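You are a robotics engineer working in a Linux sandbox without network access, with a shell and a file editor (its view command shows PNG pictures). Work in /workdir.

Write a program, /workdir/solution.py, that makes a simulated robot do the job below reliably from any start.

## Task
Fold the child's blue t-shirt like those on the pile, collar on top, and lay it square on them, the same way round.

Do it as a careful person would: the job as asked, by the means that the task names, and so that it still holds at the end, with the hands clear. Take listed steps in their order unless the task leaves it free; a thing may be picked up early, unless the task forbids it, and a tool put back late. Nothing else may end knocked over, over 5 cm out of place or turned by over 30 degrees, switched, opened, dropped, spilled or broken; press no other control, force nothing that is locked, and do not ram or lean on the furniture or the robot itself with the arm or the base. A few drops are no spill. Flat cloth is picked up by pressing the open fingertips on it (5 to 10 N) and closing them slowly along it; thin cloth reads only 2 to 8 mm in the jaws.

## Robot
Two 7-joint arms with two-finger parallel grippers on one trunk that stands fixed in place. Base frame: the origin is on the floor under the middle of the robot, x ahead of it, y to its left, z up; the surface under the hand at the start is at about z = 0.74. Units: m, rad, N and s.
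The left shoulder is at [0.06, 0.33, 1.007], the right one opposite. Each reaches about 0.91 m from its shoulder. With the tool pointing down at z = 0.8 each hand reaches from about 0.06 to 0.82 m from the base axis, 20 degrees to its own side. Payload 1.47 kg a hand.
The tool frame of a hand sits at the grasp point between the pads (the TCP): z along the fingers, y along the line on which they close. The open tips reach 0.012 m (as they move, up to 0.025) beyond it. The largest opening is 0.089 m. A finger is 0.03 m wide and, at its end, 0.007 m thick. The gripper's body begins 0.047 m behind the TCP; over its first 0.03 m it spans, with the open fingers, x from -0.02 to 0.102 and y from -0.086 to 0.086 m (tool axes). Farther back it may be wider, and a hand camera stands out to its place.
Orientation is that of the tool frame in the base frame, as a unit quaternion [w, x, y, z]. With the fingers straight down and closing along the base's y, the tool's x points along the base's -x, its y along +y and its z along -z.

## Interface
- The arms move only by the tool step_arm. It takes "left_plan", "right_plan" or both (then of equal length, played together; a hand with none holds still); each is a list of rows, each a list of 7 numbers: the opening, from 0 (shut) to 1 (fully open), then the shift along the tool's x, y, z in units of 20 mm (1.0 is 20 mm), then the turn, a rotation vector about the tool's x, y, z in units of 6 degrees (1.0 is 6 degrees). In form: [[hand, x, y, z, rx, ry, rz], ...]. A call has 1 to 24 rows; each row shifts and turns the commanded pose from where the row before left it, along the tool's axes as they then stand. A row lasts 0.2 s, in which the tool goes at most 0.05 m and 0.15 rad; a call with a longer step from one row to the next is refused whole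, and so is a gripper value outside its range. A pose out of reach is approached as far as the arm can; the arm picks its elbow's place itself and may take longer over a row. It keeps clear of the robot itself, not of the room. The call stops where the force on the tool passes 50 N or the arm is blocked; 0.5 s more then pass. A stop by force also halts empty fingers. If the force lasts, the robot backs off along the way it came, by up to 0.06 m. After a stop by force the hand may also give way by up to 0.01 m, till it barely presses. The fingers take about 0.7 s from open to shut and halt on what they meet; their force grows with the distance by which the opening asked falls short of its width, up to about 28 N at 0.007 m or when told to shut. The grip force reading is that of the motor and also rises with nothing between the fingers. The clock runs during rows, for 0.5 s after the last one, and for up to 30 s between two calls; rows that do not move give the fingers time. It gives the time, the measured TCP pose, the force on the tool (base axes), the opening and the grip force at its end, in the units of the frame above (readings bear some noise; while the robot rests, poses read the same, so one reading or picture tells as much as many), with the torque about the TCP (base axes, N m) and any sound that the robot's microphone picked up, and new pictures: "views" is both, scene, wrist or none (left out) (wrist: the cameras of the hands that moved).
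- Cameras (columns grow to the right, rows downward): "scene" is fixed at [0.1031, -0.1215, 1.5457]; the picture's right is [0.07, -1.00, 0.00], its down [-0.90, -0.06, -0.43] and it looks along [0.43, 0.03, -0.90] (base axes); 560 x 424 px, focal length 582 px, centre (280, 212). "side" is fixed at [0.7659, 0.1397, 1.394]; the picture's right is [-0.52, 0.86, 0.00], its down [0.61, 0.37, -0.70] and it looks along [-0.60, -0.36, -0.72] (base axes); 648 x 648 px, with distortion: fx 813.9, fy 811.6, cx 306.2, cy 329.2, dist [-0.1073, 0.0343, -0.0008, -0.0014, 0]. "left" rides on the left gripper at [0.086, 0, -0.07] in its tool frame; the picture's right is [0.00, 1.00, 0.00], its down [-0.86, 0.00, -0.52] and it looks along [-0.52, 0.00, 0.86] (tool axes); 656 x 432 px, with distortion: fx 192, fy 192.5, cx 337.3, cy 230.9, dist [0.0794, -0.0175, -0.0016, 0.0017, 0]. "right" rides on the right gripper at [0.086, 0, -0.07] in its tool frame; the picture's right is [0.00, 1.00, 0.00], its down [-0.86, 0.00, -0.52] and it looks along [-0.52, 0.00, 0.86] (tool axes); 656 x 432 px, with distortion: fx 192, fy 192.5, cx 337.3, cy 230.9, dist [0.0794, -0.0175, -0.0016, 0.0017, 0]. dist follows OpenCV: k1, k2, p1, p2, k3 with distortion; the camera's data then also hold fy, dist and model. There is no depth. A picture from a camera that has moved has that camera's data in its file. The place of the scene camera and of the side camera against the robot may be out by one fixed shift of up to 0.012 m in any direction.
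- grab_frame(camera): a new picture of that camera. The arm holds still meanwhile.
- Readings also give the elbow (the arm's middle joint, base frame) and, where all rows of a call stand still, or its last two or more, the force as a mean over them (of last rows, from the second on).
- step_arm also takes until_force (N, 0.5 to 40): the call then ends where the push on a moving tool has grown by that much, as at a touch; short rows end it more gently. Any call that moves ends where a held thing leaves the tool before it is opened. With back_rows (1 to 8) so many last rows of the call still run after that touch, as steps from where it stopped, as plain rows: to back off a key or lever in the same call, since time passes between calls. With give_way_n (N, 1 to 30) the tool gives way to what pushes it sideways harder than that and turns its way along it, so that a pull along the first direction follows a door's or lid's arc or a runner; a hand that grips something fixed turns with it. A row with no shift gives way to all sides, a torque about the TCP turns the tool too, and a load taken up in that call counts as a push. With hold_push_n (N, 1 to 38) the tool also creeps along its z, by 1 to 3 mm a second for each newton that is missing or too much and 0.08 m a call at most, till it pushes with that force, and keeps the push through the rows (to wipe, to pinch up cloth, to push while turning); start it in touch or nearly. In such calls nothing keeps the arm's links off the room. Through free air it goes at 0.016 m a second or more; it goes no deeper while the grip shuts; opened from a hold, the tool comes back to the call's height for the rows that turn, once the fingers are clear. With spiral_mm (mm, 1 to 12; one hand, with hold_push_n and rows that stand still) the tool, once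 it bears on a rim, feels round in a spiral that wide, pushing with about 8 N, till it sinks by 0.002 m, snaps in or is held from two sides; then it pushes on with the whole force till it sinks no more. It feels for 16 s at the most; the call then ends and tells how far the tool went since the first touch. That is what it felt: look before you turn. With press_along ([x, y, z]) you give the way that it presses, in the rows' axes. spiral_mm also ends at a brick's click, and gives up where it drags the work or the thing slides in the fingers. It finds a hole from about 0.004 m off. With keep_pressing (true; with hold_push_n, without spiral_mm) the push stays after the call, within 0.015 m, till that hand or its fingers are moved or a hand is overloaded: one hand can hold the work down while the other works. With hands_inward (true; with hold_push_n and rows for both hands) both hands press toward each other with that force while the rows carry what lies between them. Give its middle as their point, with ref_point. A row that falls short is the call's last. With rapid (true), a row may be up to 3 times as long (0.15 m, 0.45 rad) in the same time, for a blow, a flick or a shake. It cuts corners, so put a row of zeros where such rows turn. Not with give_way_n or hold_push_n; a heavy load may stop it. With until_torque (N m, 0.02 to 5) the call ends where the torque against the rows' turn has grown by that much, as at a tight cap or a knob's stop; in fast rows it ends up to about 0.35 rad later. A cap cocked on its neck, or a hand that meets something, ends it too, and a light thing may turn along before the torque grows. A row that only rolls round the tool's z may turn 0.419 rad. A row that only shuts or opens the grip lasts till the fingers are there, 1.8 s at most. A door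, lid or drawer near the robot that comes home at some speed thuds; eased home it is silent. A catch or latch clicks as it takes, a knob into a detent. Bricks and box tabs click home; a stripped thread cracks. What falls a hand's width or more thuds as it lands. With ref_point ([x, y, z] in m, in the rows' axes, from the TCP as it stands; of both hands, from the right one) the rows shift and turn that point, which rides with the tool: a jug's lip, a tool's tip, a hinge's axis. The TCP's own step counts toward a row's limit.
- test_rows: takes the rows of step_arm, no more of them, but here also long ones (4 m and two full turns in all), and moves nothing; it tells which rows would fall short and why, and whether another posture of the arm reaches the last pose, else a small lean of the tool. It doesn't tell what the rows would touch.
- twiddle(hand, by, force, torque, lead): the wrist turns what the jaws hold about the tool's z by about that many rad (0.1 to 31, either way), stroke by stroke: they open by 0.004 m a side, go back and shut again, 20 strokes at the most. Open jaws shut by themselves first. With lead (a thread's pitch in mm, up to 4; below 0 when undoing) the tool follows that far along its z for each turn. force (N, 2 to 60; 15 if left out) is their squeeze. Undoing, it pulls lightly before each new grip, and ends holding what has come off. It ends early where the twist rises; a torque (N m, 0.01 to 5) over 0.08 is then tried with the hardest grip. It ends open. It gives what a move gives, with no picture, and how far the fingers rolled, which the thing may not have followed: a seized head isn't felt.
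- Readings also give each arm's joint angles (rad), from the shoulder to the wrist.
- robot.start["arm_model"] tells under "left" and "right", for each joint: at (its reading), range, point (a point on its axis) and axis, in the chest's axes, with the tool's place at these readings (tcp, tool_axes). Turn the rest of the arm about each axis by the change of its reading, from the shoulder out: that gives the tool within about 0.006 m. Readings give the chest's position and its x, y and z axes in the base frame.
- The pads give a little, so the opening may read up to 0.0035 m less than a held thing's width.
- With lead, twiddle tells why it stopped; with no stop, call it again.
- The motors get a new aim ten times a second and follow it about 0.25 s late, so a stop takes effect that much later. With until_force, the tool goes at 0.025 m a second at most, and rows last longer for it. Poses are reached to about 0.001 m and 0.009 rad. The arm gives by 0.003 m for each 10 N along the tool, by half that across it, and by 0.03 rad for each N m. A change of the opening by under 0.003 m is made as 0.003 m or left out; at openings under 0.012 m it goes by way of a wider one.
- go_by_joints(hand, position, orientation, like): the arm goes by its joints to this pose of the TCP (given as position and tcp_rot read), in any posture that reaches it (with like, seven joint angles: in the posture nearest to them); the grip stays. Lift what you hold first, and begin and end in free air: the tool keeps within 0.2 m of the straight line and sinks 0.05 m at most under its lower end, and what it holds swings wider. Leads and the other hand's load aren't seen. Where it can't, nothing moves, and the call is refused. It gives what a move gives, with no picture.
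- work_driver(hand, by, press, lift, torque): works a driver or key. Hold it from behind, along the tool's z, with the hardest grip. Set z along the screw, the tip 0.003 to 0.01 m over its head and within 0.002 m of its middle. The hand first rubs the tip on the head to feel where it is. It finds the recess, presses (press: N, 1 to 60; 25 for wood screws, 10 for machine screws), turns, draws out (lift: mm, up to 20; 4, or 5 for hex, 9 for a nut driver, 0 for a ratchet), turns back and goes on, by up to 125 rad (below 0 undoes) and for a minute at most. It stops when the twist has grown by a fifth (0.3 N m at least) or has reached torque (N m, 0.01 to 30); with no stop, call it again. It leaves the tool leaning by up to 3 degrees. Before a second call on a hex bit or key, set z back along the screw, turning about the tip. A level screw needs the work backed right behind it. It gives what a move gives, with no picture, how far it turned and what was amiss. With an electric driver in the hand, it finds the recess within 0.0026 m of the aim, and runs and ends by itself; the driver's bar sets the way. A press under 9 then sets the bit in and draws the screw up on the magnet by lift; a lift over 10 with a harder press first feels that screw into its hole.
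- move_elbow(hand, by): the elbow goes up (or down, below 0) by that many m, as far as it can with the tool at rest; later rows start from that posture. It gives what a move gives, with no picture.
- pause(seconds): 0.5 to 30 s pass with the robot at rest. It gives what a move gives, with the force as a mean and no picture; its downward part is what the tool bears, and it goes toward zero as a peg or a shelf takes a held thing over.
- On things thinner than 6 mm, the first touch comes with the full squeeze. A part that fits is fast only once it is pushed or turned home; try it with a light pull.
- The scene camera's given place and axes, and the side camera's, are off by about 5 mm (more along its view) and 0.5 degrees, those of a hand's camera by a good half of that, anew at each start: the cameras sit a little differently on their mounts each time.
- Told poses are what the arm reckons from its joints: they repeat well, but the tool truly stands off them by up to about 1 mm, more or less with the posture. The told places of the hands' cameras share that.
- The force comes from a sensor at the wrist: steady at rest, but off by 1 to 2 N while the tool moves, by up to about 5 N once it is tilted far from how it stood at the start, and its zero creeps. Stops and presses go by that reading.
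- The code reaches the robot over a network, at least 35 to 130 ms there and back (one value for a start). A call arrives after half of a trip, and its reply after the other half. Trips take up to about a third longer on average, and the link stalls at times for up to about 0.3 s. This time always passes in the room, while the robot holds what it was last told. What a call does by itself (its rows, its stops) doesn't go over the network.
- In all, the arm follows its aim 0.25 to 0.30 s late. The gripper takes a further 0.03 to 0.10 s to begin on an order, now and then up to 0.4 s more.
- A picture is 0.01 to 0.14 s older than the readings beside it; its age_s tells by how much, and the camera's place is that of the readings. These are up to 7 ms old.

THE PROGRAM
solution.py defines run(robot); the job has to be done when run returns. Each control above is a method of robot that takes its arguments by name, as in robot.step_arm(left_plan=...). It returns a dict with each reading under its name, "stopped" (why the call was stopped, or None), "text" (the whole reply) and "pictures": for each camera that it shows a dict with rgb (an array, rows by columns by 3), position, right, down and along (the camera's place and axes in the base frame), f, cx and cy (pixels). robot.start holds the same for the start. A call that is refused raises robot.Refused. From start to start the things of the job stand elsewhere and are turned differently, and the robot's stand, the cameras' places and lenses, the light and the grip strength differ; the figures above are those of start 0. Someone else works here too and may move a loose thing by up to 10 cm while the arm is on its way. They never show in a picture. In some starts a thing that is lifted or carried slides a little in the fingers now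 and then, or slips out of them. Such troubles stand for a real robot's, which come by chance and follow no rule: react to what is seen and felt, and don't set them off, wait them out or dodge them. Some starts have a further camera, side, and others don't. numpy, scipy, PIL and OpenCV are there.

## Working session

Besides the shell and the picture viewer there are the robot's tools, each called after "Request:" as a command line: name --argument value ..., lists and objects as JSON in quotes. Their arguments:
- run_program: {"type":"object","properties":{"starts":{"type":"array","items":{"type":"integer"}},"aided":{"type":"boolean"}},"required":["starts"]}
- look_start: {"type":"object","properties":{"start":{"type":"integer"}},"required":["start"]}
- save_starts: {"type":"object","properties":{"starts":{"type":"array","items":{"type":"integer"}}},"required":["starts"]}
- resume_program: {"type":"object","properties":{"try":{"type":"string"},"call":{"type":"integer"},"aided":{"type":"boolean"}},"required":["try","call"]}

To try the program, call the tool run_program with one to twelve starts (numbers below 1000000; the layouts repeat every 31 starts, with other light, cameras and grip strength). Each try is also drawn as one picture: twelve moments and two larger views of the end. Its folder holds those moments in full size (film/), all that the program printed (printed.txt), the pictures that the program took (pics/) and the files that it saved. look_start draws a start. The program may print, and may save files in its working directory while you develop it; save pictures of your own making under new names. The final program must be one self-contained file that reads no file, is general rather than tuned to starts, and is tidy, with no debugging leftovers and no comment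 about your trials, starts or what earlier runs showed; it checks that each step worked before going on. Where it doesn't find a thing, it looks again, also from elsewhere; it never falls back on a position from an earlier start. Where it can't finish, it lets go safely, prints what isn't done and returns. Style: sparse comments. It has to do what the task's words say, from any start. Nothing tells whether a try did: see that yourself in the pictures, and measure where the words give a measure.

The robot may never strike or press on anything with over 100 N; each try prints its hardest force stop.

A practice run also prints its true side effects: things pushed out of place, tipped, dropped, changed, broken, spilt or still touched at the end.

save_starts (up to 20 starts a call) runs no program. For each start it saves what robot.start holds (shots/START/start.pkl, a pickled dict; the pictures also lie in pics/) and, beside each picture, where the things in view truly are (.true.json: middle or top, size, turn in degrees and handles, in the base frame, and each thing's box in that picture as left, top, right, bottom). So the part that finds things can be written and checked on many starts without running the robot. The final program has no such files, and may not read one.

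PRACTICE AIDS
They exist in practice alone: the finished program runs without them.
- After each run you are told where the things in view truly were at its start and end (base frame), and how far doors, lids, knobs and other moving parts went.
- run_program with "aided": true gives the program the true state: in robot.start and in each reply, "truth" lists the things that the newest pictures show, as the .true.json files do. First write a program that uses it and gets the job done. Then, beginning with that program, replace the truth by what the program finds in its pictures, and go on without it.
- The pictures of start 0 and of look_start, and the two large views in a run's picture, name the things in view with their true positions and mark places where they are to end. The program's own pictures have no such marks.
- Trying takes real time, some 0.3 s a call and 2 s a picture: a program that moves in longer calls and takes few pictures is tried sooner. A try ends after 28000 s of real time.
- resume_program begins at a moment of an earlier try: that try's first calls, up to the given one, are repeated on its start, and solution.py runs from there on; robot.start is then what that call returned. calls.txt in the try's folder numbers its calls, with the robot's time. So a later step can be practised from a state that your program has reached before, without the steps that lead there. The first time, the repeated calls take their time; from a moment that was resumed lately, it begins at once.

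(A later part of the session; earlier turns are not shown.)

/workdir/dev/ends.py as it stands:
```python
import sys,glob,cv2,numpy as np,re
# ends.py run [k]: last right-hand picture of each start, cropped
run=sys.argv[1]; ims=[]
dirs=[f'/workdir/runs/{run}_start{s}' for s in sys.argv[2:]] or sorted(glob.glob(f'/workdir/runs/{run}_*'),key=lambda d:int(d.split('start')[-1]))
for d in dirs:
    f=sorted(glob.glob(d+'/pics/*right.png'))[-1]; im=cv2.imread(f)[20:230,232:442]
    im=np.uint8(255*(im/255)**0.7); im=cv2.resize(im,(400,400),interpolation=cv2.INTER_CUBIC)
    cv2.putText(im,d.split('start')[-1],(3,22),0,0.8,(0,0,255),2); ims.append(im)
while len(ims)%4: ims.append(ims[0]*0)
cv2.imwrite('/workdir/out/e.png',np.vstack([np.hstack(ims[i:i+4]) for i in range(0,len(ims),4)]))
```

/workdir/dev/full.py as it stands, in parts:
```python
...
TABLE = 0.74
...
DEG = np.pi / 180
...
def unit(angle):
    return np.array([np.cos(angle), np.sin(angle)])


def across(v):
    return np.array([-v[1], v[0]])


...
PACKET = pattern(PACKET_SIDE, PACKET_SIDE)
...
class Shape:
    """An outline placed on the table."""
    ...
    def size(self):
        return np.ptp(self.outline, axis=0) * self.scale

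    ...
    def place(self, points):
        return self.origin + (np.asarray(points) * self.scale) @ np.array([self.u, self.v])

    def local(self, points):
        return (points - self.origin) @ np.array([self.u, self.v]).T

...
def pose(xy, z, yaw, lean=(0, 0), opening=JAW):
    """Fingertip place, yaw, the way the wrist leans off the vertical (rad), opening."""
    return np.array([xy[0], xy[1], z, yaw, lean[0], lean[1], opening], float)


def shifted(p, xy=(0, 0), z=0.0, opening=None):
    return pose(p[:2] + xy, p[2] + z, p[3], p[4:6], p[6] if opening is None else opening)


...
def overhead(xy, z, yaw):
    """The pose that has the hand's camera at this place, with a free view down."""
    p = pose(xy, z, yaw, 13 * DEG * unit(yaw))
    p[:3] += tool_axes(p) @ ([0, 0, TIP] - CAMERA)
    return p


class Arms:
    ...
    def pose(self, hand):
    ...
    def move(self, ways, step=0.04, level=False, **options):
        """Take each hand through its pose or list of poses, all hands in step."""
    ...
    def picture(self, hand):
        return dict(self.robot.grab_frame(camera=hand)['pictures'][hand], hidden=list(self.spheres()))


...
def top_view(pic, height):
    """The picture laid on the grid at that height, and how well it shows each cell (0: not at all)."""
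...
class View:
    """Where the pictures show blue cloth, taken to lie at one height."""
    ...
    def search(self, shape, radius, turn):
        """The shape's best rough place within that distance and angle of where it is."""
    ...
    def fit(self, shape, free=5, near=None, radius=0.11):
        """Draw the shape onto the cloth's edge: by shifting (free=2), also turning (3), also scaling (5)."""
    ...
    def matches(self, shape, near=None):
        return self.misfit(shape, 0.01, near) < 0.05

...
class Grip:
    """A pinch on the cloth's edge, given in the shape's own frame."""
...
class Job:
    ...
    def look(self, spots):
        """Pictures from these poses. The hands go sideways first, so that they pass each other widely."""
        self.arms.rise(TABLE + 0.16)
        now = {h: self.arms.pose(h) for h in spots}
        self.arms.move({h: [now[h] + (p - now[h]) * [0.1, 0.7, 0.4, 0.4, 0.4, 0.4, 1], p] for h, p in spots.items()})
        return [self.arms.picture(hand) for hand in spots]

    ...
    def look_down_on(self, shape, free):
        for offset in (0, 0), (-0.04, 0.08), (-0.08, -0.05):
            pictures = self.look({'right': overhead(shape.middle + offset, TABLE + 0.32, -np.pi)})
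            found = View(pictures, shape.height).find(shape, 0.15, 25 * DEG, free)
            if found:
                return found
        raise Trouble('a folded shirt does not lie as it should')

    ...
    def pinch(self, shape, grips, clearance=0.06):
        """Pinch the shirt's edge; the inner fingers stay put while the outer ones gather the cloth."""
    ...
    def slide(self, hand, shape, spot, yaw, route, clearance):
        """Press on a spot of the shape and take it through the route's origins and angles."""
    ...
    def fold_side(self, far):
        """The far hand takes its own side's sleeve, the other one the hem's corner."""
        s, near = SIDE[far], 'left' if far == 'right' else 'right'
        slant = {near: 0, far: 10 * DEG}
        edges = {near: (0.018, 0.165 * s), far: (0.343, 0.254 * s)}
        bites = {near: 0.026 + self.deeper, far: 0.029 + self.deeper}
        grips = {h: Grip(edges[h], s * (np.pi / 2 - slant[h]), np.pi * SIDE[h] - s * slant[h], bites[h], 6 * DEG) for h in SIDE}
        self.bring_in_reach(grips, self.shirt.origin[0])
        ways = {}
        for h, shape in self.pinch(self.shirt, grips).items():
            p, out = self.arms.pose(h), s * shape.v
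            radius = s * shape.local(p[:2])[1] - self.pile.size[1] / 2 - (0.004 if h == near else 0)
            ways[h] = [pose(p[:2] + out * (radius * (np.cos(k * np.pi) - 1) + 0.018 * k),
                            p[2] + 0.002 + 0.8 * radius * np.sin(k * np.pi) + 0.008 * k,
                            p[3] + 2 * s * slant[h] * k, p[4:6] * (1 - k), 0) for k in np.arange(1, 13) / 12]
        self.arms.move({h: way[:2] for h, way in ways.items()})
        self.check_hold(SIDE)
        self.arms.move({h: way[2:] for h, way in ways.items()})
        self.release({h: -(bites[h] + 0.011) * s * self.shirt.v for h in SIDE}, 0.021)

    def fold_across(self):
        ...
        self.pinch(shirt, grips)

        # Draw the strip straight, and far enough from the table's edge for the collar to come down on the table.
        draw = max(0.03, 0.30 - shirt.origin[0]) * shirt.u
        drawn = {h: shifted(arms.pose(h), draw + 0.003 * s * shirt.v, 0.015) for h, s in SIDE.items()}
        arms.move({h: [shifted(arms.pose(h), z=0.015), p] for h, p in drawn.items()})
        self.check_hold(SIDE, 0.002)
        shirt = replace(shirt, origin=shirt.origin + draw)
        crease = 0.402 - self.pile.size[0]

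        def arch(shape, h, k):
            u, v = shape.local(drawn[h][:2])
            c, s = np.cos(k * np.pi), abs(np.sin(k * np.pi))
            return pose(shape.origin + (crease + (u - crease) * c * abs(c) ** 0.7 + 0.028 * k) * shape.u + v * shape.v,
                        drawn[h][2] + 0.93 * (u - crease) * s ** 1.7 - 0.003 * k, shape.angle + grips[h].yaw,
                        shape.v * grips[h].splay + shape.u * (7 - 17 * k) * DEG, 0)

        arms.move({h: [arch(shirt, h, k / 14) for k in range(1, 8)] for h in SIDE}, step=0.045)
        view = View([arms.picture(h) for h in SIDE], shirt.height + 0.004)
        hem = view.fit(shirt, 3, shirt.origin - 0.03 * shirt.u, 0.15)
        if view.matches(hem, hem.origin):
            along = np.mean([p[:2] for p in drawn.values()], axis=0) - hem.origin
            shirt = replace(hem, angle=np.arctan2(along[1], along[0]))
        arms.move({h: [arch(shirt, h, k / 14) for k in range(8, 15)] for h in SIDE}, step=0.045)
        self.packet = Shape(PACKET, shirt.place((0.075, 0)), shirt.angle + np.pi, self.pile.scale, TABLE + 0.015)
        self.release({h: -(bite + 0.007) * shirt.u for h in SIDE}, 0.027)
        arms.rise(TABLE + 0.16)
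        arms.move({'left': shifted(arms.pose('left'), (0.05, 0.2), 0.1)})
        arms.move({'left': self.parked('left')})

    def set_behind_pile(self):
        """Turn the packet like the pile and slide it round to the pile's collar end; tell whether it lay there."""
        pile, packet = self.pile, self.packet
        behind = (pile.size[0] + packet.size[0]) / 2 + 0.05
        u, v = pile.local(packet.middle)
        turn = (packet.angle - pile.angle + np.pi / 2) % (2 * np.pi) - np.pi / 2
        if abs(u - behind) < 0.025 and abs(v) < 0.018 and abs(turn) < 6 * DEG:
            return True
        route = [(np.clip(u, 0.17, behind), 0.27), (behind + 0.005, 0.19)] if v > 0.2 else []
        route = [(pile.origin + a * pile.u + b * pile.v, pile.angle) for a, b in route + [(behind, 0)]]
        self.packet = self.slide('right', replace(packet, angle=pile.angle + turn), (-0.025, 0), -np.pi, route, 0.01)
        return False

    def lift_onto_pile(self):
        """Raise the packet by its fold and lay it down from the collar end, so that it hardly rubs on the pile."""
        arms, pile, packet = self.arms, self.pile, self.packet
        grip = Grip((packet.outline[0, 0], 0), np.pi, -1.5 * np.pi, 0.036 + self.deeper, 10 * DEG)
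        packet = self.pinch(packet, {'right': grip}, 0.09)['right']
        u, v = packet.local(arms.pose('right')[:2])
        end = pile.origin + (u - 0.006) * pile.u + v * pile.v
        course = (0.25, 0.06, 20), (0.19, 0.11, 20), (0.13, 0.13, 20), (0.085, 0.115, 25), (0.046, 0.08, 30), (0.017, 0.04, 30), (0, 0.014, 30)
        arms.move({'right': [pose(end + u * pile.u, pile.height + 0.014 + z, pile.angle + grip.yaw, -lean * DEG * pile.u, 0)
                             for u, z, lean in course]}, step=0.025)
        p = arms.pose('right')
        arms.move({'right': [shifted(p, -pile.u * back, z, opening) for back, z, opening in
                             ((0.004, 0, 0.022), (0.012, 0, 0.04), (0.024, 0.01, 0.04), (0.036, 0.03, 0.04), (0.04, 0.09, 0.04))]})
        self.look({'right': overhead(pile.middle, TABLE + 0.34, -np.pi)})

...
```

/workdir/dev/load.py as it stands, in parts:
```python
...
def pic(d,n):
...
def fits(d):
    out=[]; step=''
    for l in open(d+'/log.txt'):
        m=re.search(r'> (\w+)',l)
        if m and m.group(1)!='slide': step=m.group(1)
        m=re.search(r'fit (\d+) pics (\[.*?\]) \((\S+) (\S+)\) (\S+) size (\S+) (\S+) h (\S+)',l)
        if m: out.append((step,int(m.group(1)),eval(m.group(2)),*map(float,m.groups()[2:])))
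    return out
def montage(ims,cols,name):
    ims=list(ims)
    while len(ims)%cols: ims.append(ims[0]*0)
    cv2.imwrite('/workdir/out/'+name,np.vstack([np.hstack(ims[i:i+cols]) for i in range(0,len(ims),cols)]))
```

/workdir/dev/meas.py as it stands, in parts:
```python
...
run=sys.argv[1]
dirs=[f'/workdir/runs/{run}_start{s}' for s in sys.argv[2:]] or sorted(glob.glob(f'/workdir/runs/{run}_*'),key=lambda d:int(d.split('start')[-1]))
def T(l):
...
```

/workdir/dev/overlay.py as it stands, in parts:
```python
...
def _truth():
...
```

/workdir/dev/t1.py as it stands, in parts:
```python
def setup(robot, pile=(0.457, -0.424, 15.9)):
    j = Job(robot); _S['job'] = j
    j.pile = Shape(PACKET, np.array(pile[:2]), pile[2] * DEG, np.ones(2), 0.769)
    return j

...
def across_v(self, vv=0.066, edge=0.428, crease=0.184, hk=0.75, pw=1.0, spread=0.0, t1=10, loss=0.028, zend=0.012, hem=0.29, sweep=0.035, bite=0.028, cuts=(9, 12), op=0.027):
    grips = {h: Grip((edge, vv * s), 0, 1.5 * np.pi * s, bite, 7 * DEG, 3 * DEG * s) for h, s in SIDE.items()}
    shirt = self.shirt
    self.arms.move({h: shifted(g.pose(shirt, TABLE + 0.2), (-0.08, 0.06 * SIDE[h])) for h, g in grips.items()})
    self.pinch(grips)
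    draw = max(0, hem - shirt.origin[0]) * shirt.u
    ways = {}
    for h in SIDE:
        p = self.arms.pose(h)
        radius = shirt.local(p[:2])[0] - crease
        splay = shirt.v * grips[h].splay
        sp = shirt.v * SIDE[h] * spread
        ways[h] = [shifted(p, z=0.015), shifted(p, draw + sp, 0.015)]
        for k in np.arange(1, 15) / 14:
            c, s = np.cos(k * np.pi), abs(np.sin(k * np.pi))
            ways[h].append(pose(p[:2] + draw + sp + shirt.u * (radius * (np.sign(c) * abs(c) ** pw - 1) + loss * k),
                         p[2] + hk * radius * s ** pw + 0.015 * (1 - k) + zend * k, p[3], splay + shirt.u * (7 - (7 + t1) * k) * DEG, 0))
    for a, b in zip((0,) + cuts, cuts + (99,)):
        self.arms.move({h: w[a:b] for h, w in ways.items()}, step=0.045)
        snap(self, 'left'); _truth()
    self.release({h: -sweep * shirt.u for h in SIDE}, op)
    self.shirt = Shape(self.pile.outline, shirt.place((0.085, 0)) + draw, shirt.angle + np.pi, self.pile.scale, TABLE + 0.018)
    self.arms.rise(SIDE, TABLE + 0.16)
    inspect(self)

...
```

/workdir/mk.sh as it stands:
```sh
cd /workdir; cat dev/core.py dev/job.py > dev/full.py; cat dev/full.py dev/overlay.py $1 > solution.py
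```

View /workdir/out/m.png

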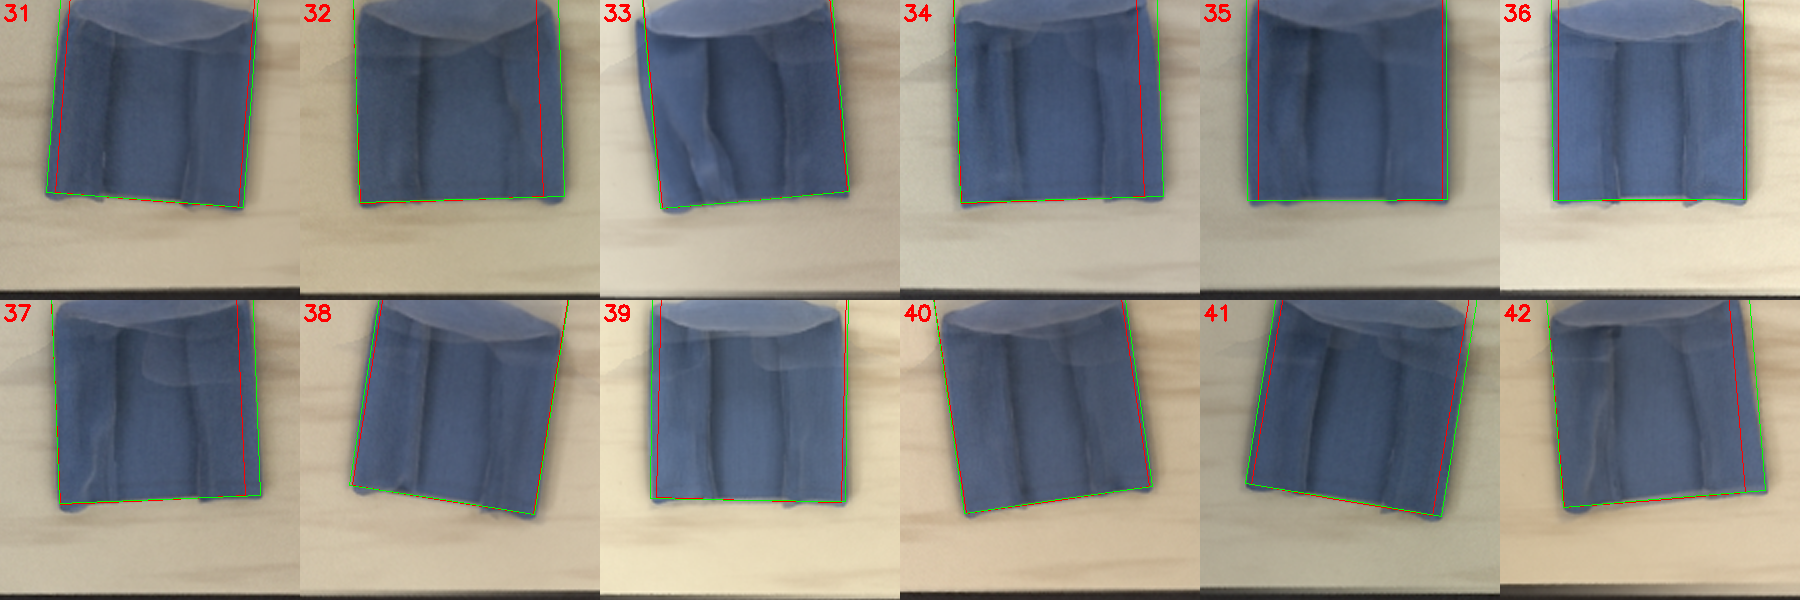

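```bash
cd /workdir && python - <<'EOF'
s=open('dev/job.py').read()
def rep(a,b):
    global s
    assert s.count(a)==1,a
    s=s.replace(a,b)
rep(" - self.pile.size[1] / 2 - (0.004 if h == near else 0)"," - self.pile.size[1] / 2 - (0.0015 if h == far else 0)")
rep("hem = view.fit(shirt, 3,","hem = view.fit(shirt, 5,")
rep("shirt = replace(hem, angle=np.arctan2(along[1], along[0]))","shirt = replace(shirt, origin=hem.origin, angle=np.arctan2(along[1], along[0]))")
rep("crease = 0.402 - self.pile.size[0]","crease = 0.411 - self.pile.size[0]")
rep("shirt.place((0.075, 0))","shirt.place((0.085, 0))")
rep("course = (0.25, 0.06, 20), (0.19, 0.11, 20), (0.13, 0.13, 20), (0.085, 0.115, 25), (0.046, 0.08, 30), (0.017, 0.04, 30), (0, 0.014, 30)",
    "course = (0.245, 0.03, 20), (0.2, 0.06, 25), (0.15, 0.075, 30), (0.1, 0.075, 30), (0.05, 0.06, 30), (0.017, 0.04, 30), (0, 0.015, 30)")
rep("pile.height + 0.014 + z","pile.height + 0.015 + z")
rep("b * pile.v, pile.angle) for","b * pile.v, pile.angle - 0.022 * turn) for")
rep("(u - 0.006) * pile.u","(u - 0.003) * pile.u")
open('dev/job.py','w').write(s)
EOF
sed -i 's/\[20:230,232:442\]/[5:265,207:467]/' dev/ends.py; sh mk.sh && python dev/mock.py dev/full.py 2>&1 | grep -c -i "trouble\|error"
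```

```text
0
```

Request:
run_program --starts '[43,44,45,46,47,48,49,50,51,52,53,54]' --aided true

```text
start 43: the program ran to its end; ended at 168 s after 104 calls; force stops 0; side effects: none; picture: runs/031_start43/film.png
truly, at the start (base frame, m): small blue t-shirt middle [0.475, 0.057, 0.742], its own corners (two of the hem, then the upper outer ends) [[0.242, -0.108, 0.742], [0.245, 0.225, 0.742], [0.592, 0.309, 0.743], [0.588, -0.196, 0.743]], the middle of its top edge [0.678, 0.056, 0.742], 100% lying open; wash basket middle [0.62, 0.56, 0.782], turned -90.0 degrees; folded blue t-shirt middle [0.458, -0.428, 0.771], turned -75.0 degrees; folded blue t-shirt middle [0.468, -0.415, 0.75], turned -77.0 degrees
truly, at the end (base frame, m): small blue t-shirt middle [0.463, -0.423, 0.792], its own corners (two of the hem, then the upper outer ends) [[0.548, -0.348, 0.792], [0.573, -0.429, 0.791], [0.483, -0.37, 0.792], [0.501, -0.463, 0.795]], the middle of its top edge [0.564, -0.394, 0.789], 28% lying open; folded blue t-shirt middle [0.456, -0.428, 0.771], turned -75.0 degrees; folded blue t-shirt middle [0.467, -0.416, 0.75], turned -77.0 degrees

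start 44: the program ran to its end; ended at 209 s after 123 calls; force stops 0; side effects: none; picture: runs/031_start44/film.png
truly, at the start (base frame, m): small blue t-shirt middle [0.531, 0.145, 0.742], its own corners (two of the hem, then the upper outer ends) [[0.275, 0.02, 0.742], [0.331, 0.348, 0.742], [0.687, 0.374, 0.743], [0.601, -0.123, 0.743]], the middle of its top edge [0.731, 0.11, 0.742], 100% lying open; folded blue t-shirt middle [0.522, -0.288, 0.771], turned -107.0 degrees; folded blue t-shirt middle [0.532, -0.286, 0.75], turned -109.0 degrees
truly, at the end (base frame, m): small blue t-shirt middle [0.532, -0.288, 0.793], its own corners (two of the hem, then the upper outer ends) [[0.646, -0.26, 0.79], [0.608, -0.355, 0.79], [0.571, -0.258, 0.787], [0.541, -0.339, 0.793]], the middle of its top edge [0.634, -0.319, 0.788], 29% lying open; folded blue t-shirt middle [0.522, -0.287, 0.771], turned -107.0 degrees; folded blue t-shirt middle [0.531, -0.286, 0.75], turned -109.0 degrees

start 45: the program ran to its end; ended at 166 s after 102 calls; force stops 0; side effects: none; picture: runs/031_start45/film.png
truly, at the start (base frame, m): small blue t-shirt middle [0.495, 0.053, 0.742], its own corners (two of the hem, then the upper outer ends) [[0.289, -0.144, 0.742], [0.243, 0.186, 0.742], [0.574, 0.319, 0.743], [0.644, -0.181, 0.743]], the middle of its top edge [0.696, 0.081, 0.742], 100% lying open; folded blue t-shirt middle [0.412, -0.443, 0.771], turned -98.0 degrees; folded blue t-shirt middle [0.422, -0.447, 0.75], turned -101.0 degrees
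truly, at the end (base frame, m): small blue t-shirt middle [0.42, -0.443, 0.794], its own corners (two of the hem, then the upper outer ends) [[0.525, -0.393, 0.791], [0.517, -0.497, 0.79], [0.441, -0.414, 0.791], [0.44, -0.479, 0.792]], the middle of its top edge [0.522, -0.455, 0.789], 28% lying open; folded blue t-shirt middle [0.412, -0.443, 0.771], turned -98.0 degrees; folded blue t-shirt middle [0.422, -0.447, 0.75], turned -101.0 degrees; wash basket middle [0.62, 0.56, 0.782], turned -90.0 degrees

start 46: the program ran to its end; ended at 167 s after 104 calls; force stops 0; side effects: none; picture: runs/031_start46/film.png
truly, at the start (base frame, m): small blue t-shirt middle [0.503, 0.085, 0.742], its own corners (two of the hem, then the upper outer ends) [[0.285, -0.099, 0.742], [0.259, 0.233, 0.742], [0.598, 0.345, 0.743], [0.637, -0.158, 0.743]], the middle of its top edge [0.705, 0.1, 0.742], 100% lying open; folded blue t-shirt middle [0.454, -0.351, 0.771], turned -100.0 degrees; folded blue t-shirt middle [0.464, -0.353, 0.75], turned -102.0 degrees; wash basket middle [0.62, 0.61, 0.782], turned -90.0 degrees
truly, at the end (base frame, m): small blue t-shirt middle [0.45, -0.352, 0.793], its own corners (two of the hem, then the upper outer ends) [[0.549, -0.329, 0.79], [0.533, -0.411, 0.792], [0.498, -0.355, 0.789], [0.462, -0.374, 0.804]], the middle of its top edge [0.554, -0.386, 0.783], 28% lying open; folded blue t-shirt middle [0.454, -0.351, 0.771], turned -100.0 degrees; folded blue t-shirt middle [0.464, -0.353, 0.75], turned -102.0 degrees

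start 47: the program ran to its end; ended at 168 s after 104 calls; force stops 0; side effects: none; picture: runs/031_start47/film.png
truly, at the start (base frame, m): small blue t-shirt middle [0.481, 0.073, 0.742], its own corners (two of the hem, then the upper outer ends) [[0.234, -0.07, 0.742], [0.267, 0.261, 0.742], [0.62, 0.312, 0.743], [0.57, -0.19, 0.743]], the middle of its top edge [0.683, 0.053, 0.742], 100% lying open; folded blue t-shirt middle [0.449, -0.4, 0.771], turned -81.0 degrees; folded blue t-shirt middle [0.461, -0.389, 0.75], turned -84.0 degrees; wash basket middle [0.62, 0.56, 0.782], turned -90.0 degrees
truly, at the end (base frame, m): small blue t-shirt middle [0.452, -0.398, 0.793], its own corners (two of the hem, then the upper outer ends) [[0.55, -0.342, 0.791], [0.555, -0.416, 0.791], [0.482, -0.356, 0.788], [0.475, -0.447, 0.797]], the middle of its top edge [0.557, -0.38, 0.788], 27% lying open; folded blue t-shirt middle [0.449, -0.4, 0.771], turned -81.0 degrees; folded blue t-shirt middle [0.461, -0.389, 0.75], turned -84.0 degrees; wash basket middle [0.62, 0.56, 0.782], turned -90.0 degrees

start 48: the program ran to its end; ended at 186 s after 118 calls; force stops 0; side effects: none; picture: runs/031_start48/film.png
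truly, at the start (base frame, m): small blue t-shirt middle [0.491, 0.096, 0.742], its own corners (two of the hem, then the upper outer ends) [[0.286, -0.102, 0.742], [0.238, 0.227, 0.742], [0.568, 0.362, 0.743], [0.641, -0.137, 0.743]], the middle of its top edge [0.692, 0.125, 0.742], 100% lying open; folded blue t-shirt middle [0.413, -0.395, 0.771], turned -89.0 degrees; folded blue t-shirt middle [0.423, -0.39, 0.75], turned -91.0 degrees
truly, at the end (base frame, m): small blue t-shirt middle [0.419, -0.392, 0.794], its own corners (two of the hem, then the upper outer ends) [[0.522, -0.345, 0.792], [0.523, -0.43, 0.791], [0.467, -0.381, 0.794], [0.425, -0.395, 0.797]], the middle of its top edge [0.521, -0.394, 0.789], 27% lying open; folded blue t-shirt middle [0.413, -0.395, 0.771], turned -89.0 degrees; folded blue t-shirt middle [0.423, -0.39, 0.75], turned -91.0 degrees
Looking again: a pinch holds too little cloth

start 49: the program ran to its end; ended at 165 s after 101 calls; force stops 0; side effects: none; picture: runs/031_start49/film.png
truly, at the start (base frame, m): small blue t-shirt middle [0.484, 0.046, 0.742], its own corners (two of the hem, then the upper outer ends) [[0.288, -0.161, 0.742], [0.225, 0.166, 0.742], [0.549, 0.316, 0.743], [0.645, -0.18, 0.743]], the middle of its top edge [0.683, 0.085, 0.742], 100% lying open; folded blue t-shirt middle [0.341, -0.43, 0.771], turned -87.0 degrees; folded blue t-shirt middle [0.352, -0.425, 0.75], turned -90.0 degrees
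truly, at the end (base frame, m): small blue t-shirt middle [0.35, -0.428, 0.795], its own corners (two of the hem, then the upper outer ends) [[0.445, -0.377, 0.794], [0.447, -0.454, 0.791], [0.4, -0.504, 0.79], [0.38, -0.375, 0.791]], the middle of its top edge [0.454, -0.417, 0.792], 27% lying open; folded blue t-shirt middle [0.341, -0.43, 0.771], turned -87.0 degrees; folded blue t-shirt middle [0.352, -0.425, 0.75], turned -90.0 degrees; wash basket middle [0.62, 0.56, 0.782], turned -90.0 degrees

start 50: the program ran to its end; ended at 166 s after 102 calls; force stops 0; side effects: none; picture: runs/031_start50/film.png
truly, at the start (base frame, m): small blue t-shirt middle [0.507, 0.056, 0.742], its own corners (two of the hem, then the upper outer ends) [[0.249, -0.065, 0.742], [0.31, 0.262, 0.742], [0.666, 0.283, 0.743], [0.574, -0.213, 0.743]], the middle of its top edge [0.706, 0.019, 0.742], 100% lying open; folded blue t-shirt middle [0.42, -0.441, 0.771], turned -100.0 degrees; folded blue t-shirt middle [0.43, -0.443, 0.75], turned -103.0 degrees
truly, at the end (base frame, m): small blue t-shirt middle [0.417, -0.443, 0.793], its own corners (two of the hem, then the upper outer ends) [[0.511, -0.414, 0.79], [0.495, -0.5, 0.791], [0.465, -0.416, 0.787], [0.428, -0.48, 0.793]], the middle of its top edge [0.53, -0.465, 0.783], 30% lying open; folded blue t-shirt middle [0.42, -0.441, 0.771], turned -100.0 degrees; folded blue t-shirt middle [0.43, -0.443, 0.75], turned -103.0 degrees

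start 51: the program ran to its end; ended at 155 s after 95 calls; force stops 0; side effects: none; picture: runs/031_start51/film.png
truly, at the start (base frame, m): small blue t-shirt middle [0.458, 0.01, 0.742], its own corners (two of the hem, then the upper outer ends) [[0.227, -0.157, 0.742], [0.226, 0.176, 0.742], [0.572, 0.263, 0.743], [0.574, -0.242, 0.743]], the middle of its top edge [0.661, 0.011, 0.742], 100% lying open; folded blue t-shirt middle [0.444, -0.388, 0.771], turned -82.0 degrees; folded blue t-shirt middle [0.456, -0.378, 0.75], turned -85.0 degrees
truly, at the end (base frame, m): small blue t-shirt middle [0.447, -0.388, 0.793], its own corners (two of the hem, then the upper outer ends) [[0.544, -0.335, 0.791], [0.545, -0.416, 0.791], [0.482, -0.35, 0.793], [0.46, -0.431, 0.795]], the middle of its top edge [0.557, -0.373, 0.788], 27% lying open; folded blue t-shirt middle [0.444, -0.388, 0.771], turned -82.0 degrees; folded blue t-shirt middle [0.456, -0.378, 0.75], turned -85.0 degrees; wash basket middle [0.62, 0.56, 0.782], turned -90.0 degrees

start 52: the program ran to its end; ended at 163 s after 95 calls; force stops 0; side effects: none; picture: runs/031_start52/film.png
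truly, at the start (base frame, m): small blue t-shirt middle [0.488, 0.096, 0.742], its own corners (two of the hem, then the upper outer ends) [[0.228, -0.022, 0.742], [0.293, 0.305, 0.742], [0.65, 0.321, 0.743], [0.551, -0.174, 0.743]], the middle of its top edge [0.687, 0.056, 0.742], 100% lying open; folded blue t-shirt middle [0.394, -0.364, 0.771], turned -71.0 degrees; folded blue t-shirt middle [0.403, -0.354, 0.75], turned -74.0 degrees; wash basket middle [0.62, 0.61, 0.782], turned -90.0 degrees
truly, at the end (base frame, m): small blue t-shirt middle [0.399, -0.361, 0.794], its own corners (two of the hem, then the upper outer ends) [[0.478, -0.288, 0.794], [0.506, -0.353, 0.793], [0.453, -0.407, 0.791], [0.418, -0.379, 0.8]], the middle of its top edge [0.501, -0.329, 0.788], 27% lying open; folded blue t-shirt middle [0.394, -0.364, 0.771], turned -71.0 degrees; folded blue t-shirt middle [0.403, -0.354, 0.75], turned -74.0 degrees

start 53: the program ran to its end; ended at 161 s after 101 calls; force stops 0; side effects: none; picture: runs/031_start53/film.png
truly, at the start (base frame, m): small blue t-shirt middle [0.511, 0.091, 0.742], its own corners (two of the hem, then the upper outer ends) [[0.299, -0.1, 0.742], [0.263, 0.231, 0.742], [0.598, 0.354, 0.743], [0.653, -0.148, 0.743]], the middle of its top edge [0.713, 0.113, 0.742], 100% lying open; folded blue t-shirt middle [0.463, -0.385, 0.771], turned -60.0 degrees; folded blue t-shirt middle [0.469, -0.38, 0.75], turned -62.0 degrees
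truly, at the end (base frame, m): small blue t-shirt middle [0.47, -0.384, 0.794], its own corners (two of the hem, then the upper outer ends) [[0.531, -0.301, 0.791], [0.567, -0.371, 0.791], [0.494, -0.341, 0.786], [0.523, -0.411, 0.797]], the middle of its top edge [0.564, -0.325, 0.779], 27% lying open; folded blue t-shirt middle [0.463, -0.385, 0.771], turned -60.0 degrees; folded blue t-shirt middle [0.469, -0.38, 0.75], turned -62.0 degrees

start 54: the program ran to its end; ended at 163 s after 103 calls; force stops 0; side effects: none; picture: runs/031_start54/film.png
truly, at the start (base frame, m): small blue t-shirt middle [0.514, 0.027, 0.742], its own corners (two of the hem, then the upper outer ends) [[0.281, -0.138, 0.742], [0.284, 0.195, 0.742], [0.63, 0.279, 0.743], [0.627, -0.226, 0.743]], the middle of its top edge [0.717, 0.026, 0.742], 100% lying open; folded blue t-shirt middle [0.382, -0.387, 0.771], turned -71.0 degrees; folded blue t-shirt middle [0.39, -0.378, 0.75], turned -73.0 degrees
truly, at the end (base frame, m): small blue t-shirt middle [0.381, -0.385, 0.794], its own corners (two of the hem, then the upper outer ends) [[0.446, -0.307, 0.792], [0.477, -0.379, 0.79], [0.4, -0.346, 0.789], [0.415, -0.414, 0.794]], the middle of its top edge [0.484, -0.339, 0.785], 28% lying open; folded blue t-shirt middle [0.382, -0.387, 0.771], turned -71.0 degrees; folded blue t-shirt middle [0.39, -0.378, 0.75], turned -73.0 degrees; wash basket middle [0.62, 0.56, 0.782], turned -90.0 degrees
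```

```bash
cd /workdir; python dev/meas.py 031; python dev/ends.py 031
```

```text
43    strip hem 190 sh [-88, 87] own [-39, 37] top 27 | pack W 190 L 208 over 15 neckv   7 top 32 | end  -85,-88  -95, 89  118,-89  107,110 neck 113,  5 top 32
44    strip hem 197 sh [-91, 92] own [-49, 46] top 27 | pack W 201 L 210 over 24 neckv  -0 top 32 | end  -84,-96  -90, 92  114,-93  111,110 neck 116,  2 top 37
45    strip hem 198 sh [-92, 91] own [-51, 43] top 24 | pack W 200 L 209 over 17 neckv  -1 top 34 | end  -86,-91  -89, 84  117,-96  105,110 neck 111,  3 top 41
46    strip hem 195 sh [-100, 92] own [-43, 45] top 22 | pack W 189 L 207 over 19 neckv   6 top 38 | end -106,-88 -100, 89   96,-103  103, 87 neck 105,-17 top 36
47    strip hem 187 sh [-82, 97] own [-38, 37] top 20 | pack W 188 L 208 over 13 neckv  -2 top 33 | end  -90,-83  -96, 90  113,-88  111,102 neck 110,  3 top 35
48    strip hem 187 sh [-91, 90] own [-36, 34] top 25 | pack W 189 L 212 over 16 neckv   4 top 36 | end  -90,-83  -95, 91  111,-92  108,103 neck 108, -1 top 37
49    strip hem 186 sh [-91, 92] own [-34, 44] top 24 | pack W 183 L 216 over 25 neckv  -3 top 39 | end  -87,-82  -95, 90  112,-85  103,106 neck 114,  7 top 46
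50    strip hem 195 sh [-91, 91] own [-42, 45] top 22 | pack W 196 L 216 over 32 neckv   2 top 30 | end -101,-94 -105, 89  101,-102   92, 99 neck 112, -5 top 32
51    strip hem 185 sh [-88, 92] own [-43, 38] top 21 | pack W 191 L 210 over 17 neckv  -6 top 32 | end -102,-80  -88, 96   99,-101  112, 92 neck 114, -1 top 33
52    strip hem 188 sh [-92, 87] own [-35, 35] top 28 | pack W 190 L 210 over 15 neckv  10 top 38 | end  -88,-88  -98, 82  120,-78  104,108 neck 113, -2 top 35
53    strip hem 185 sh [-90, 92] own [-33, 31] top 20 | pack W 190 L 218 over 31 neckv  -3 top 31 | end  -94,-88  -97, 85  109,-94   99, 95 neck 117,  1 top 36
54    strip hem 200 sh [-90, 91] own [-42, 45] top 22 | pack W 190 L 212 over 27 neckv   9 top 42 | end  -78,-97 -109, 82  110,-80   86,115 neck 112, 12 top 36
```

View /workdir/out/e.png

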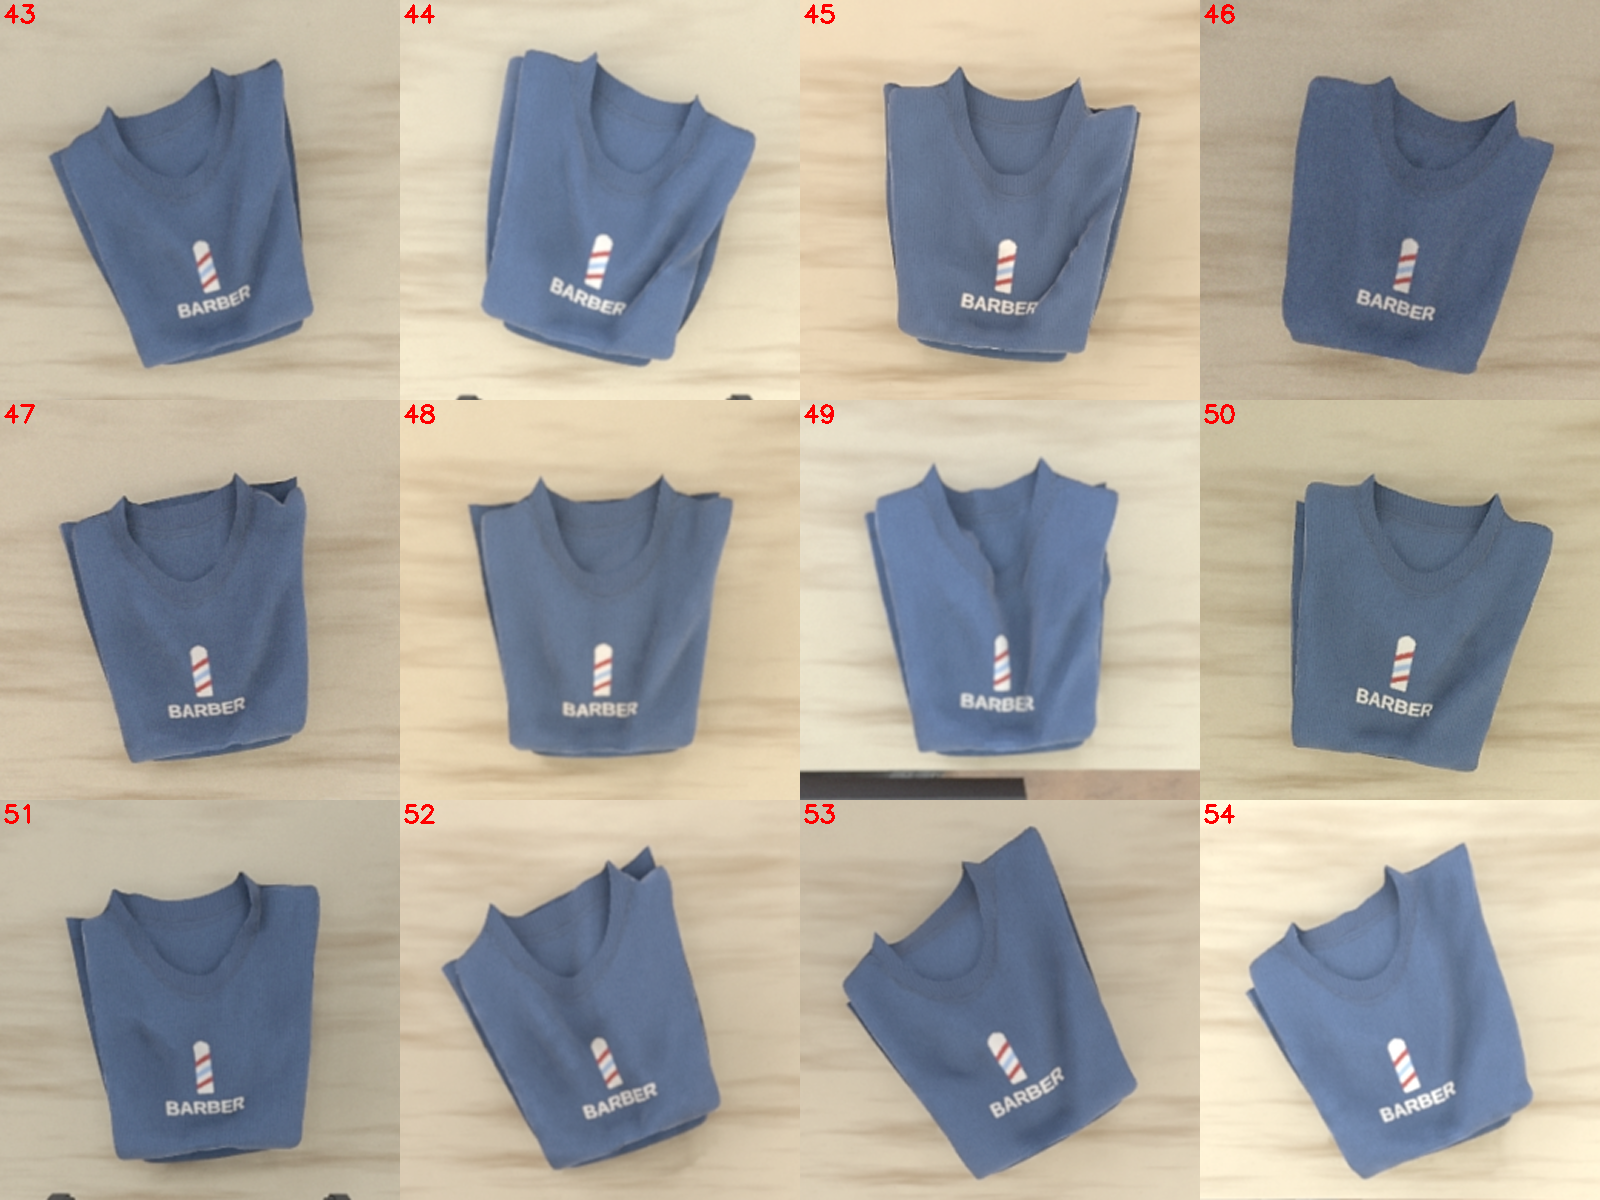

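```bash
cd /workdir && cat > dev/g3.py <<'EOF'
from load import *
import ast
# g3.py run starts: packet, staged, end, all turned collar-up, contrast raised
run=sys.argv[1]; ims=[]
dirs=[f'/workdir/runs/{run}_start{s}' for s in sys.argv[2:]] or sorted(glob.glob(f'/workdir/runs/{run}_*'),key=lambda d:int(d.split('start')[-1]))
for d in dirs:
    L=open(d+'/log.txt').read().split('\n'); F=fits(d); ks=[]
    for i,l in enumerate(L):
        if '  packet (' in l: ks.append(int(re.search(r'fit (\d+)',L[i-1]).group(1)))
    ks=(ks[:1]+ks[-1:]+[F[-1][1]]) if ks else [F[-1][1]]*3
    for n,k in enumerate(ks):
        f=[x for x in F if x[1]==k][0]; h=0.795 if n==2 else 0.755
        p=pic(d,f[2][0]); c=np.array(f[3:5]); u=S.unit(f[5]*S.DEG); v=S.across(u)
        g=np.mgrid[0:300,0:260]; G=c+((150-g[0])[...,None]*u+(130-g[1])[...,None]*v)*0.001
        old=S.GRID; S.GRID=G; p['hidden']=[]; rgb,w=S.top_view(p,h); S.GRID=old
        m=np.median(rgb[100:200,80:180].reshape(-1,3),axis=0); im=np.uint8(np.clip((rgb-m)*1.8+m*125/m.mean(),0,255))[...,::-1].copy()
        if n==2: cv2.rectangle(im,(130-94,150-114),(130+94,150+114),(0,0,255),1)
        cv2.putText(im,d.split('start')[-1],(3,16),0,0.6,(0,0,255),2); ims.append(im)
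montage(ims,6,'m.png')
EOF
cd dev && python g3.py 031 43 44 45 47 49 52 54 51
```

```text
(no output)
```

View /workdir/out/m.png

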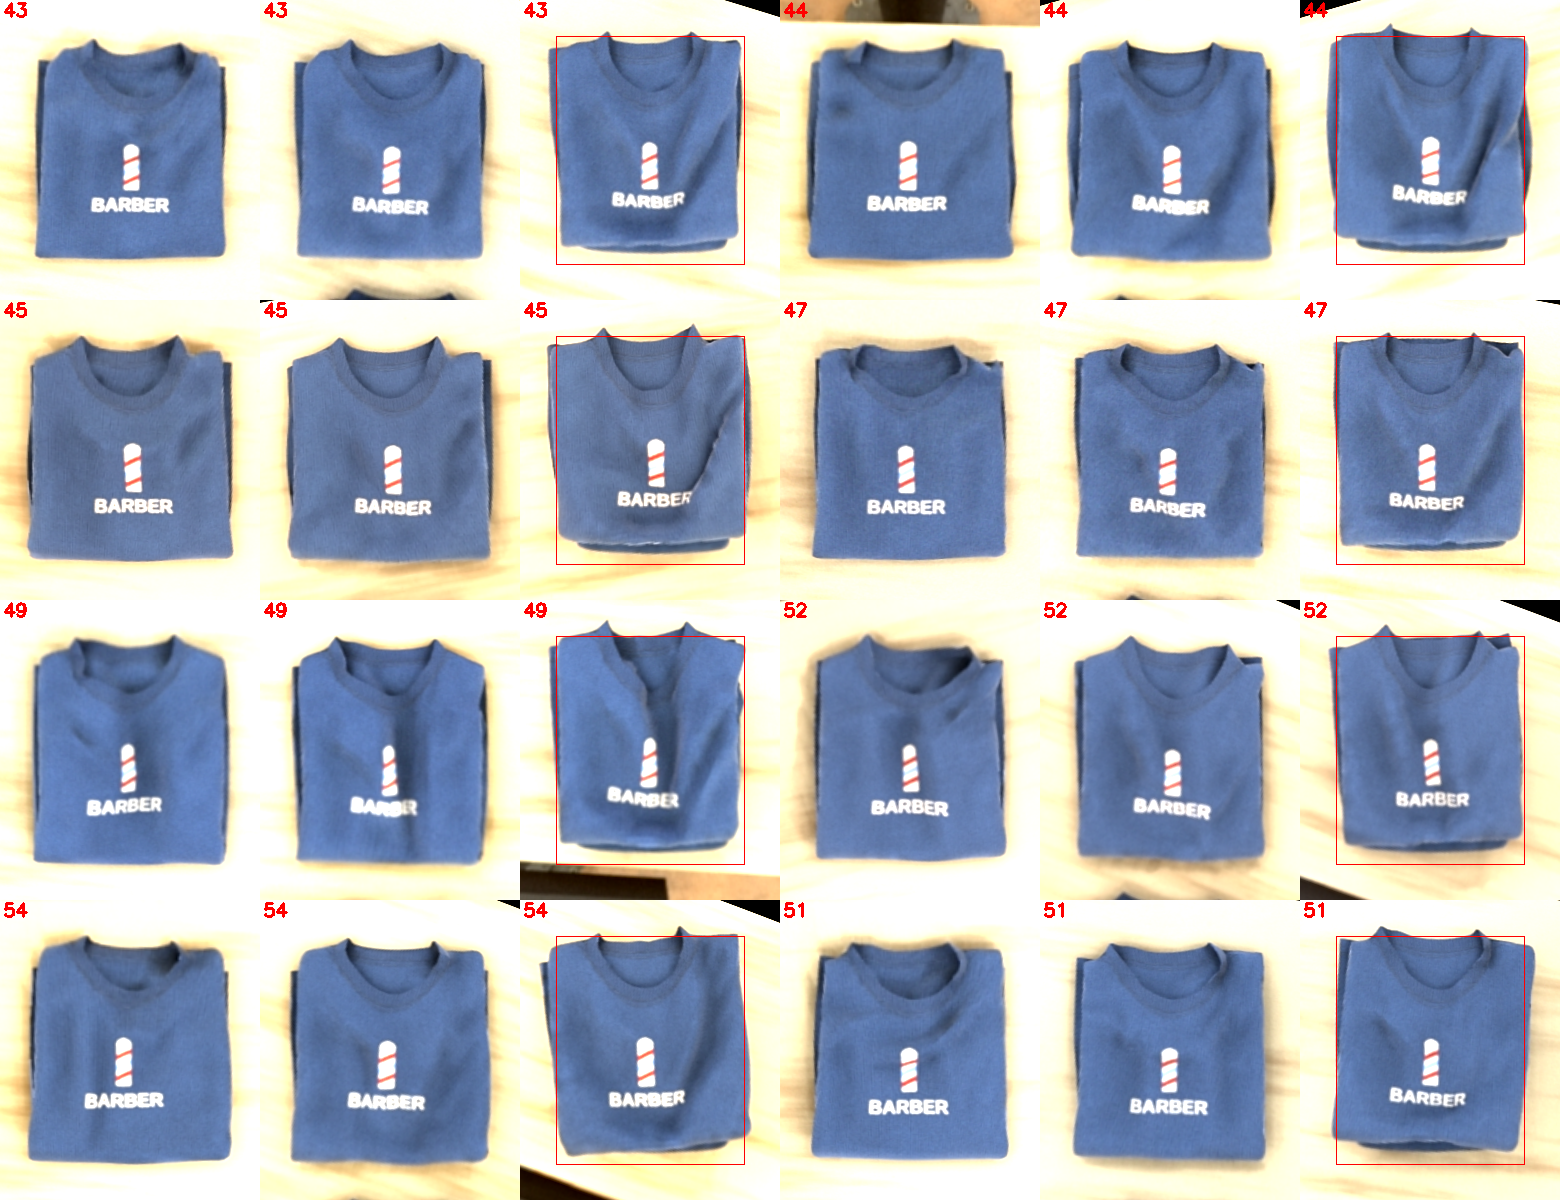

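```bash
cd /workdir && cat >> dev/t1.py <<'EOF'

def finish(robot, pile, packet, back=0.0, over=0.0, bite=0.036, lean0=10, lean1=30, hk=1.0, zend=0.015, staged=False, step=0.025):
    j = setup(robot, pile); arms = j.arms; pile = j.pile; pile.scale = np.array([0.218 / 0.22, 1])
    packet = j.look_down_on(Shape(PACKET, np.array(packet[:2]), packet[2] * DEG, np.ones(2), 0.755), 5)
    if not staged:
        behind = (pile.size[0] + packet.size[0]) / 2 + 0.05
        u, v = pile.local(packet.middle)
        turn = (packet.angle - pile.angle + np.pi / 2) % (2 * np.pi) - np.pi / 2
        a1 = pile.angle - 4 * DEG
        route = [(np.clip(u, 0.17, behind), 0.27, a1), (behind + 0.005, 0.19, a1), (behind, -0.003, a1)]
        if back: route.append((behind, 0.003, a1 + back * DEG))
        route = [(pile.origin + a * pile.u + b * pile.v, c) for a, b, c in route]
        packet = j.slide('right', replace(packet, angle=pile.angle + turn), (-0.025, 0), -np.pi, route, 0.01)
        packet = j.look_down_on(packet, 5)
    grip = Grip((-0.11, 0), np.pi, -1.5 * np.pi, bite, lean0 * DEG)
    packet = j.pinch(packet, {'right': grip}, 0.09)['right']
    u, v = packet.local(arms.pose('right')[:2])
    end = pile.origin + (u - 0.011) * pile.u + v * pile.v
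    course = [(0.25, 0.03 * hk), (0.2, 0.06 * hk), (0.15, 0.075 * hk), (0.1, 0.075 * hk), (0.05, 0.06 * hk), (0.017 - over, 0.04), (-over, zend + 0.005), (0, zend)]
    arms.move({'right': [pose(end + u * pile.u, 0.782 + z, pile.angle + grip.yaw, -(lean1 + (lean0 - lean1) * max(0, u - 0.15) / 0.2) * DEG * pile.u, 0) for u, z in course]}, step=step)
    p = arms.pose('right')
    arms.move({'right': [shifted(p, -pile.u * b, z, o) for b, z, o in ((0.004, 0, 0.022), (0.012, 0, 0.04), (0.024, 0.01, 0.04), (0.036, 0.03, 0.04), (0.04, 0.09, 0.04))]})
    j.look({'right': overhead(pile.middle, TABLE + 0.34, -np.pi)})
    v = View([arms.picture('right')], 0.795); v.matches(pile); _truth()
EOF
for s in 45 49; do grep -n "packet (\| pile (" runs/031_start$s/log.txt; t=$(grep "packet (" runs/031_start$s/log.txt | head -1 | awk '{print $1}'); grep -B2 " $t s" runs/031_start$s/calls.txt; done
cat > dev/t.py <<'EOF'
def trial(robot):
    finish(robot, (0.413, -0.443, -8), (0.385, -0.005, 186), back=4, over=0.014)
EOF
sh mk.sh "dev/t1.py dev/t.py"; sed -i "s/^dirs=.*/dirs=[glob.glob(f'\/workdir\/runs\/{run}_*')[0]] if 0 else ([glob.glob(f'\/workdir\/runs\/{x}*')[0] for x in sys.argv[1:]] if all(len(x)!=2 for x in sys.argv[2:]) and len(sys.argv)>2 else [f'\/workdir\/runs\/{run}_start{s}' for s in sys.argv[2:]] or sorted(glob.glob(f'\/workdir\/runs\/{run}_*'),key=lambda d:int(d.split('start')[-1])))/; s/d.split('start')\[-1\],(3,16)/d.split('\/')[-1].replace('start',''),(3,16)/" dev/g3.py
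```

```text
2:  13.4   pile (0.413 -0.442) -7.3 size 0.217 0.179 h 0.771
58: 112.4   pile (0.413 -0.442) -7.3 size 0.217 0.179 h 0.771
61: 115.7   packet (0.390 -0.000) 185.4 size 0.217 0.200 h 0.755
70: 140.9   pile (0.413 -0.442) -7.4 size 0.217 0.179 h 0.771
73: 144.0   packet (0.686 -0.469) -9.4 size 0.216 0.201 h 0.755
75 112.4 s step_arm
76 112.5 s grab_frame
77 115.7 s step_arm
78 115.7 s grab_frame
2:  12.4   pile (0.341 -0.428) 3.5 size 0.217 0.179 h 0.771
58: 115.2   pile (0.341 -0.429) 3.4 size 0.217 0.179 h 0.771
61: 118.7   packet (0.383 0.002) 185.5 size 0.224 0.192 h 0.755
70: 142.8   pile (0.341 -0.429) 3.5 size 0.217 0.179 h 0.771
73: 145.3   packet (0.615 -0.404) 2.8 size 0.220 0.189 h 0.755
75 115.2 s step_arm
76 115.3 s grab_frame
77 118.7 s step_arm
78 118.7 s grab_frame
```

Request:
resume_program --try "031_start45" --call 77 --aided true

```text
start 45: the program ran to its end; ended at 163 s after 23 calls; force stops 0; side effects: none; picture: runs/032_start45/film.png
truly, at the start (base frame, m): small blue t-shirt middle [0.495, 0.053, 0.742], its own corners (two of the hem, then the upper outer ends) [[0.289, -0.144, 0.742], [0.243, 0.186, 0.742], [0.574, 0.319, 0.743], [0.644, -0.181, 0.743]], the middle of its top edge [0.696, 0.081, 0.742], 100% lying open; folded blue t-shirt middle [0.412, -0.443, 0.771], turned -98.0 degrees; folded blue t-shirt middle [0.422, -0.447, 0.75], turned -101.0 degrees
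truly, at the end (base frame, m): small blue t-shirt middle [0.391, -0.44, 0.793], its own corners (two of the hem, then the upper outer ends) [[0.494, -0.397, 0.791], [0.483, -0.496, 0.791], [0.409, -0.414, 0.79], [0.406, -0.475, 0.792]], the middle of its top edge [0.499, -0.454, 0.788], 29% lying open; folded blue t-shirt middle [0.412, -0.443, 0.771], turned -98.0 degrees; folded blue t-shirt middle [0.422, -0.447, 0.75], turned -101.0 degrees; wash basket middle [0.62, 0.56, 0.782], turned -90.0 degrees
```

```bash
cd /workdir && cat > dev/t.py <<'EOF'
def trial(robot):
    finish(robot, (0.413, -0.443, -8), (0.385, -0.005, 186), back=4, over=0.014, bite=0.026)
EOF
sh mk.sh "dev/t1.py dev/t.py"
```

```text
(no output)
```

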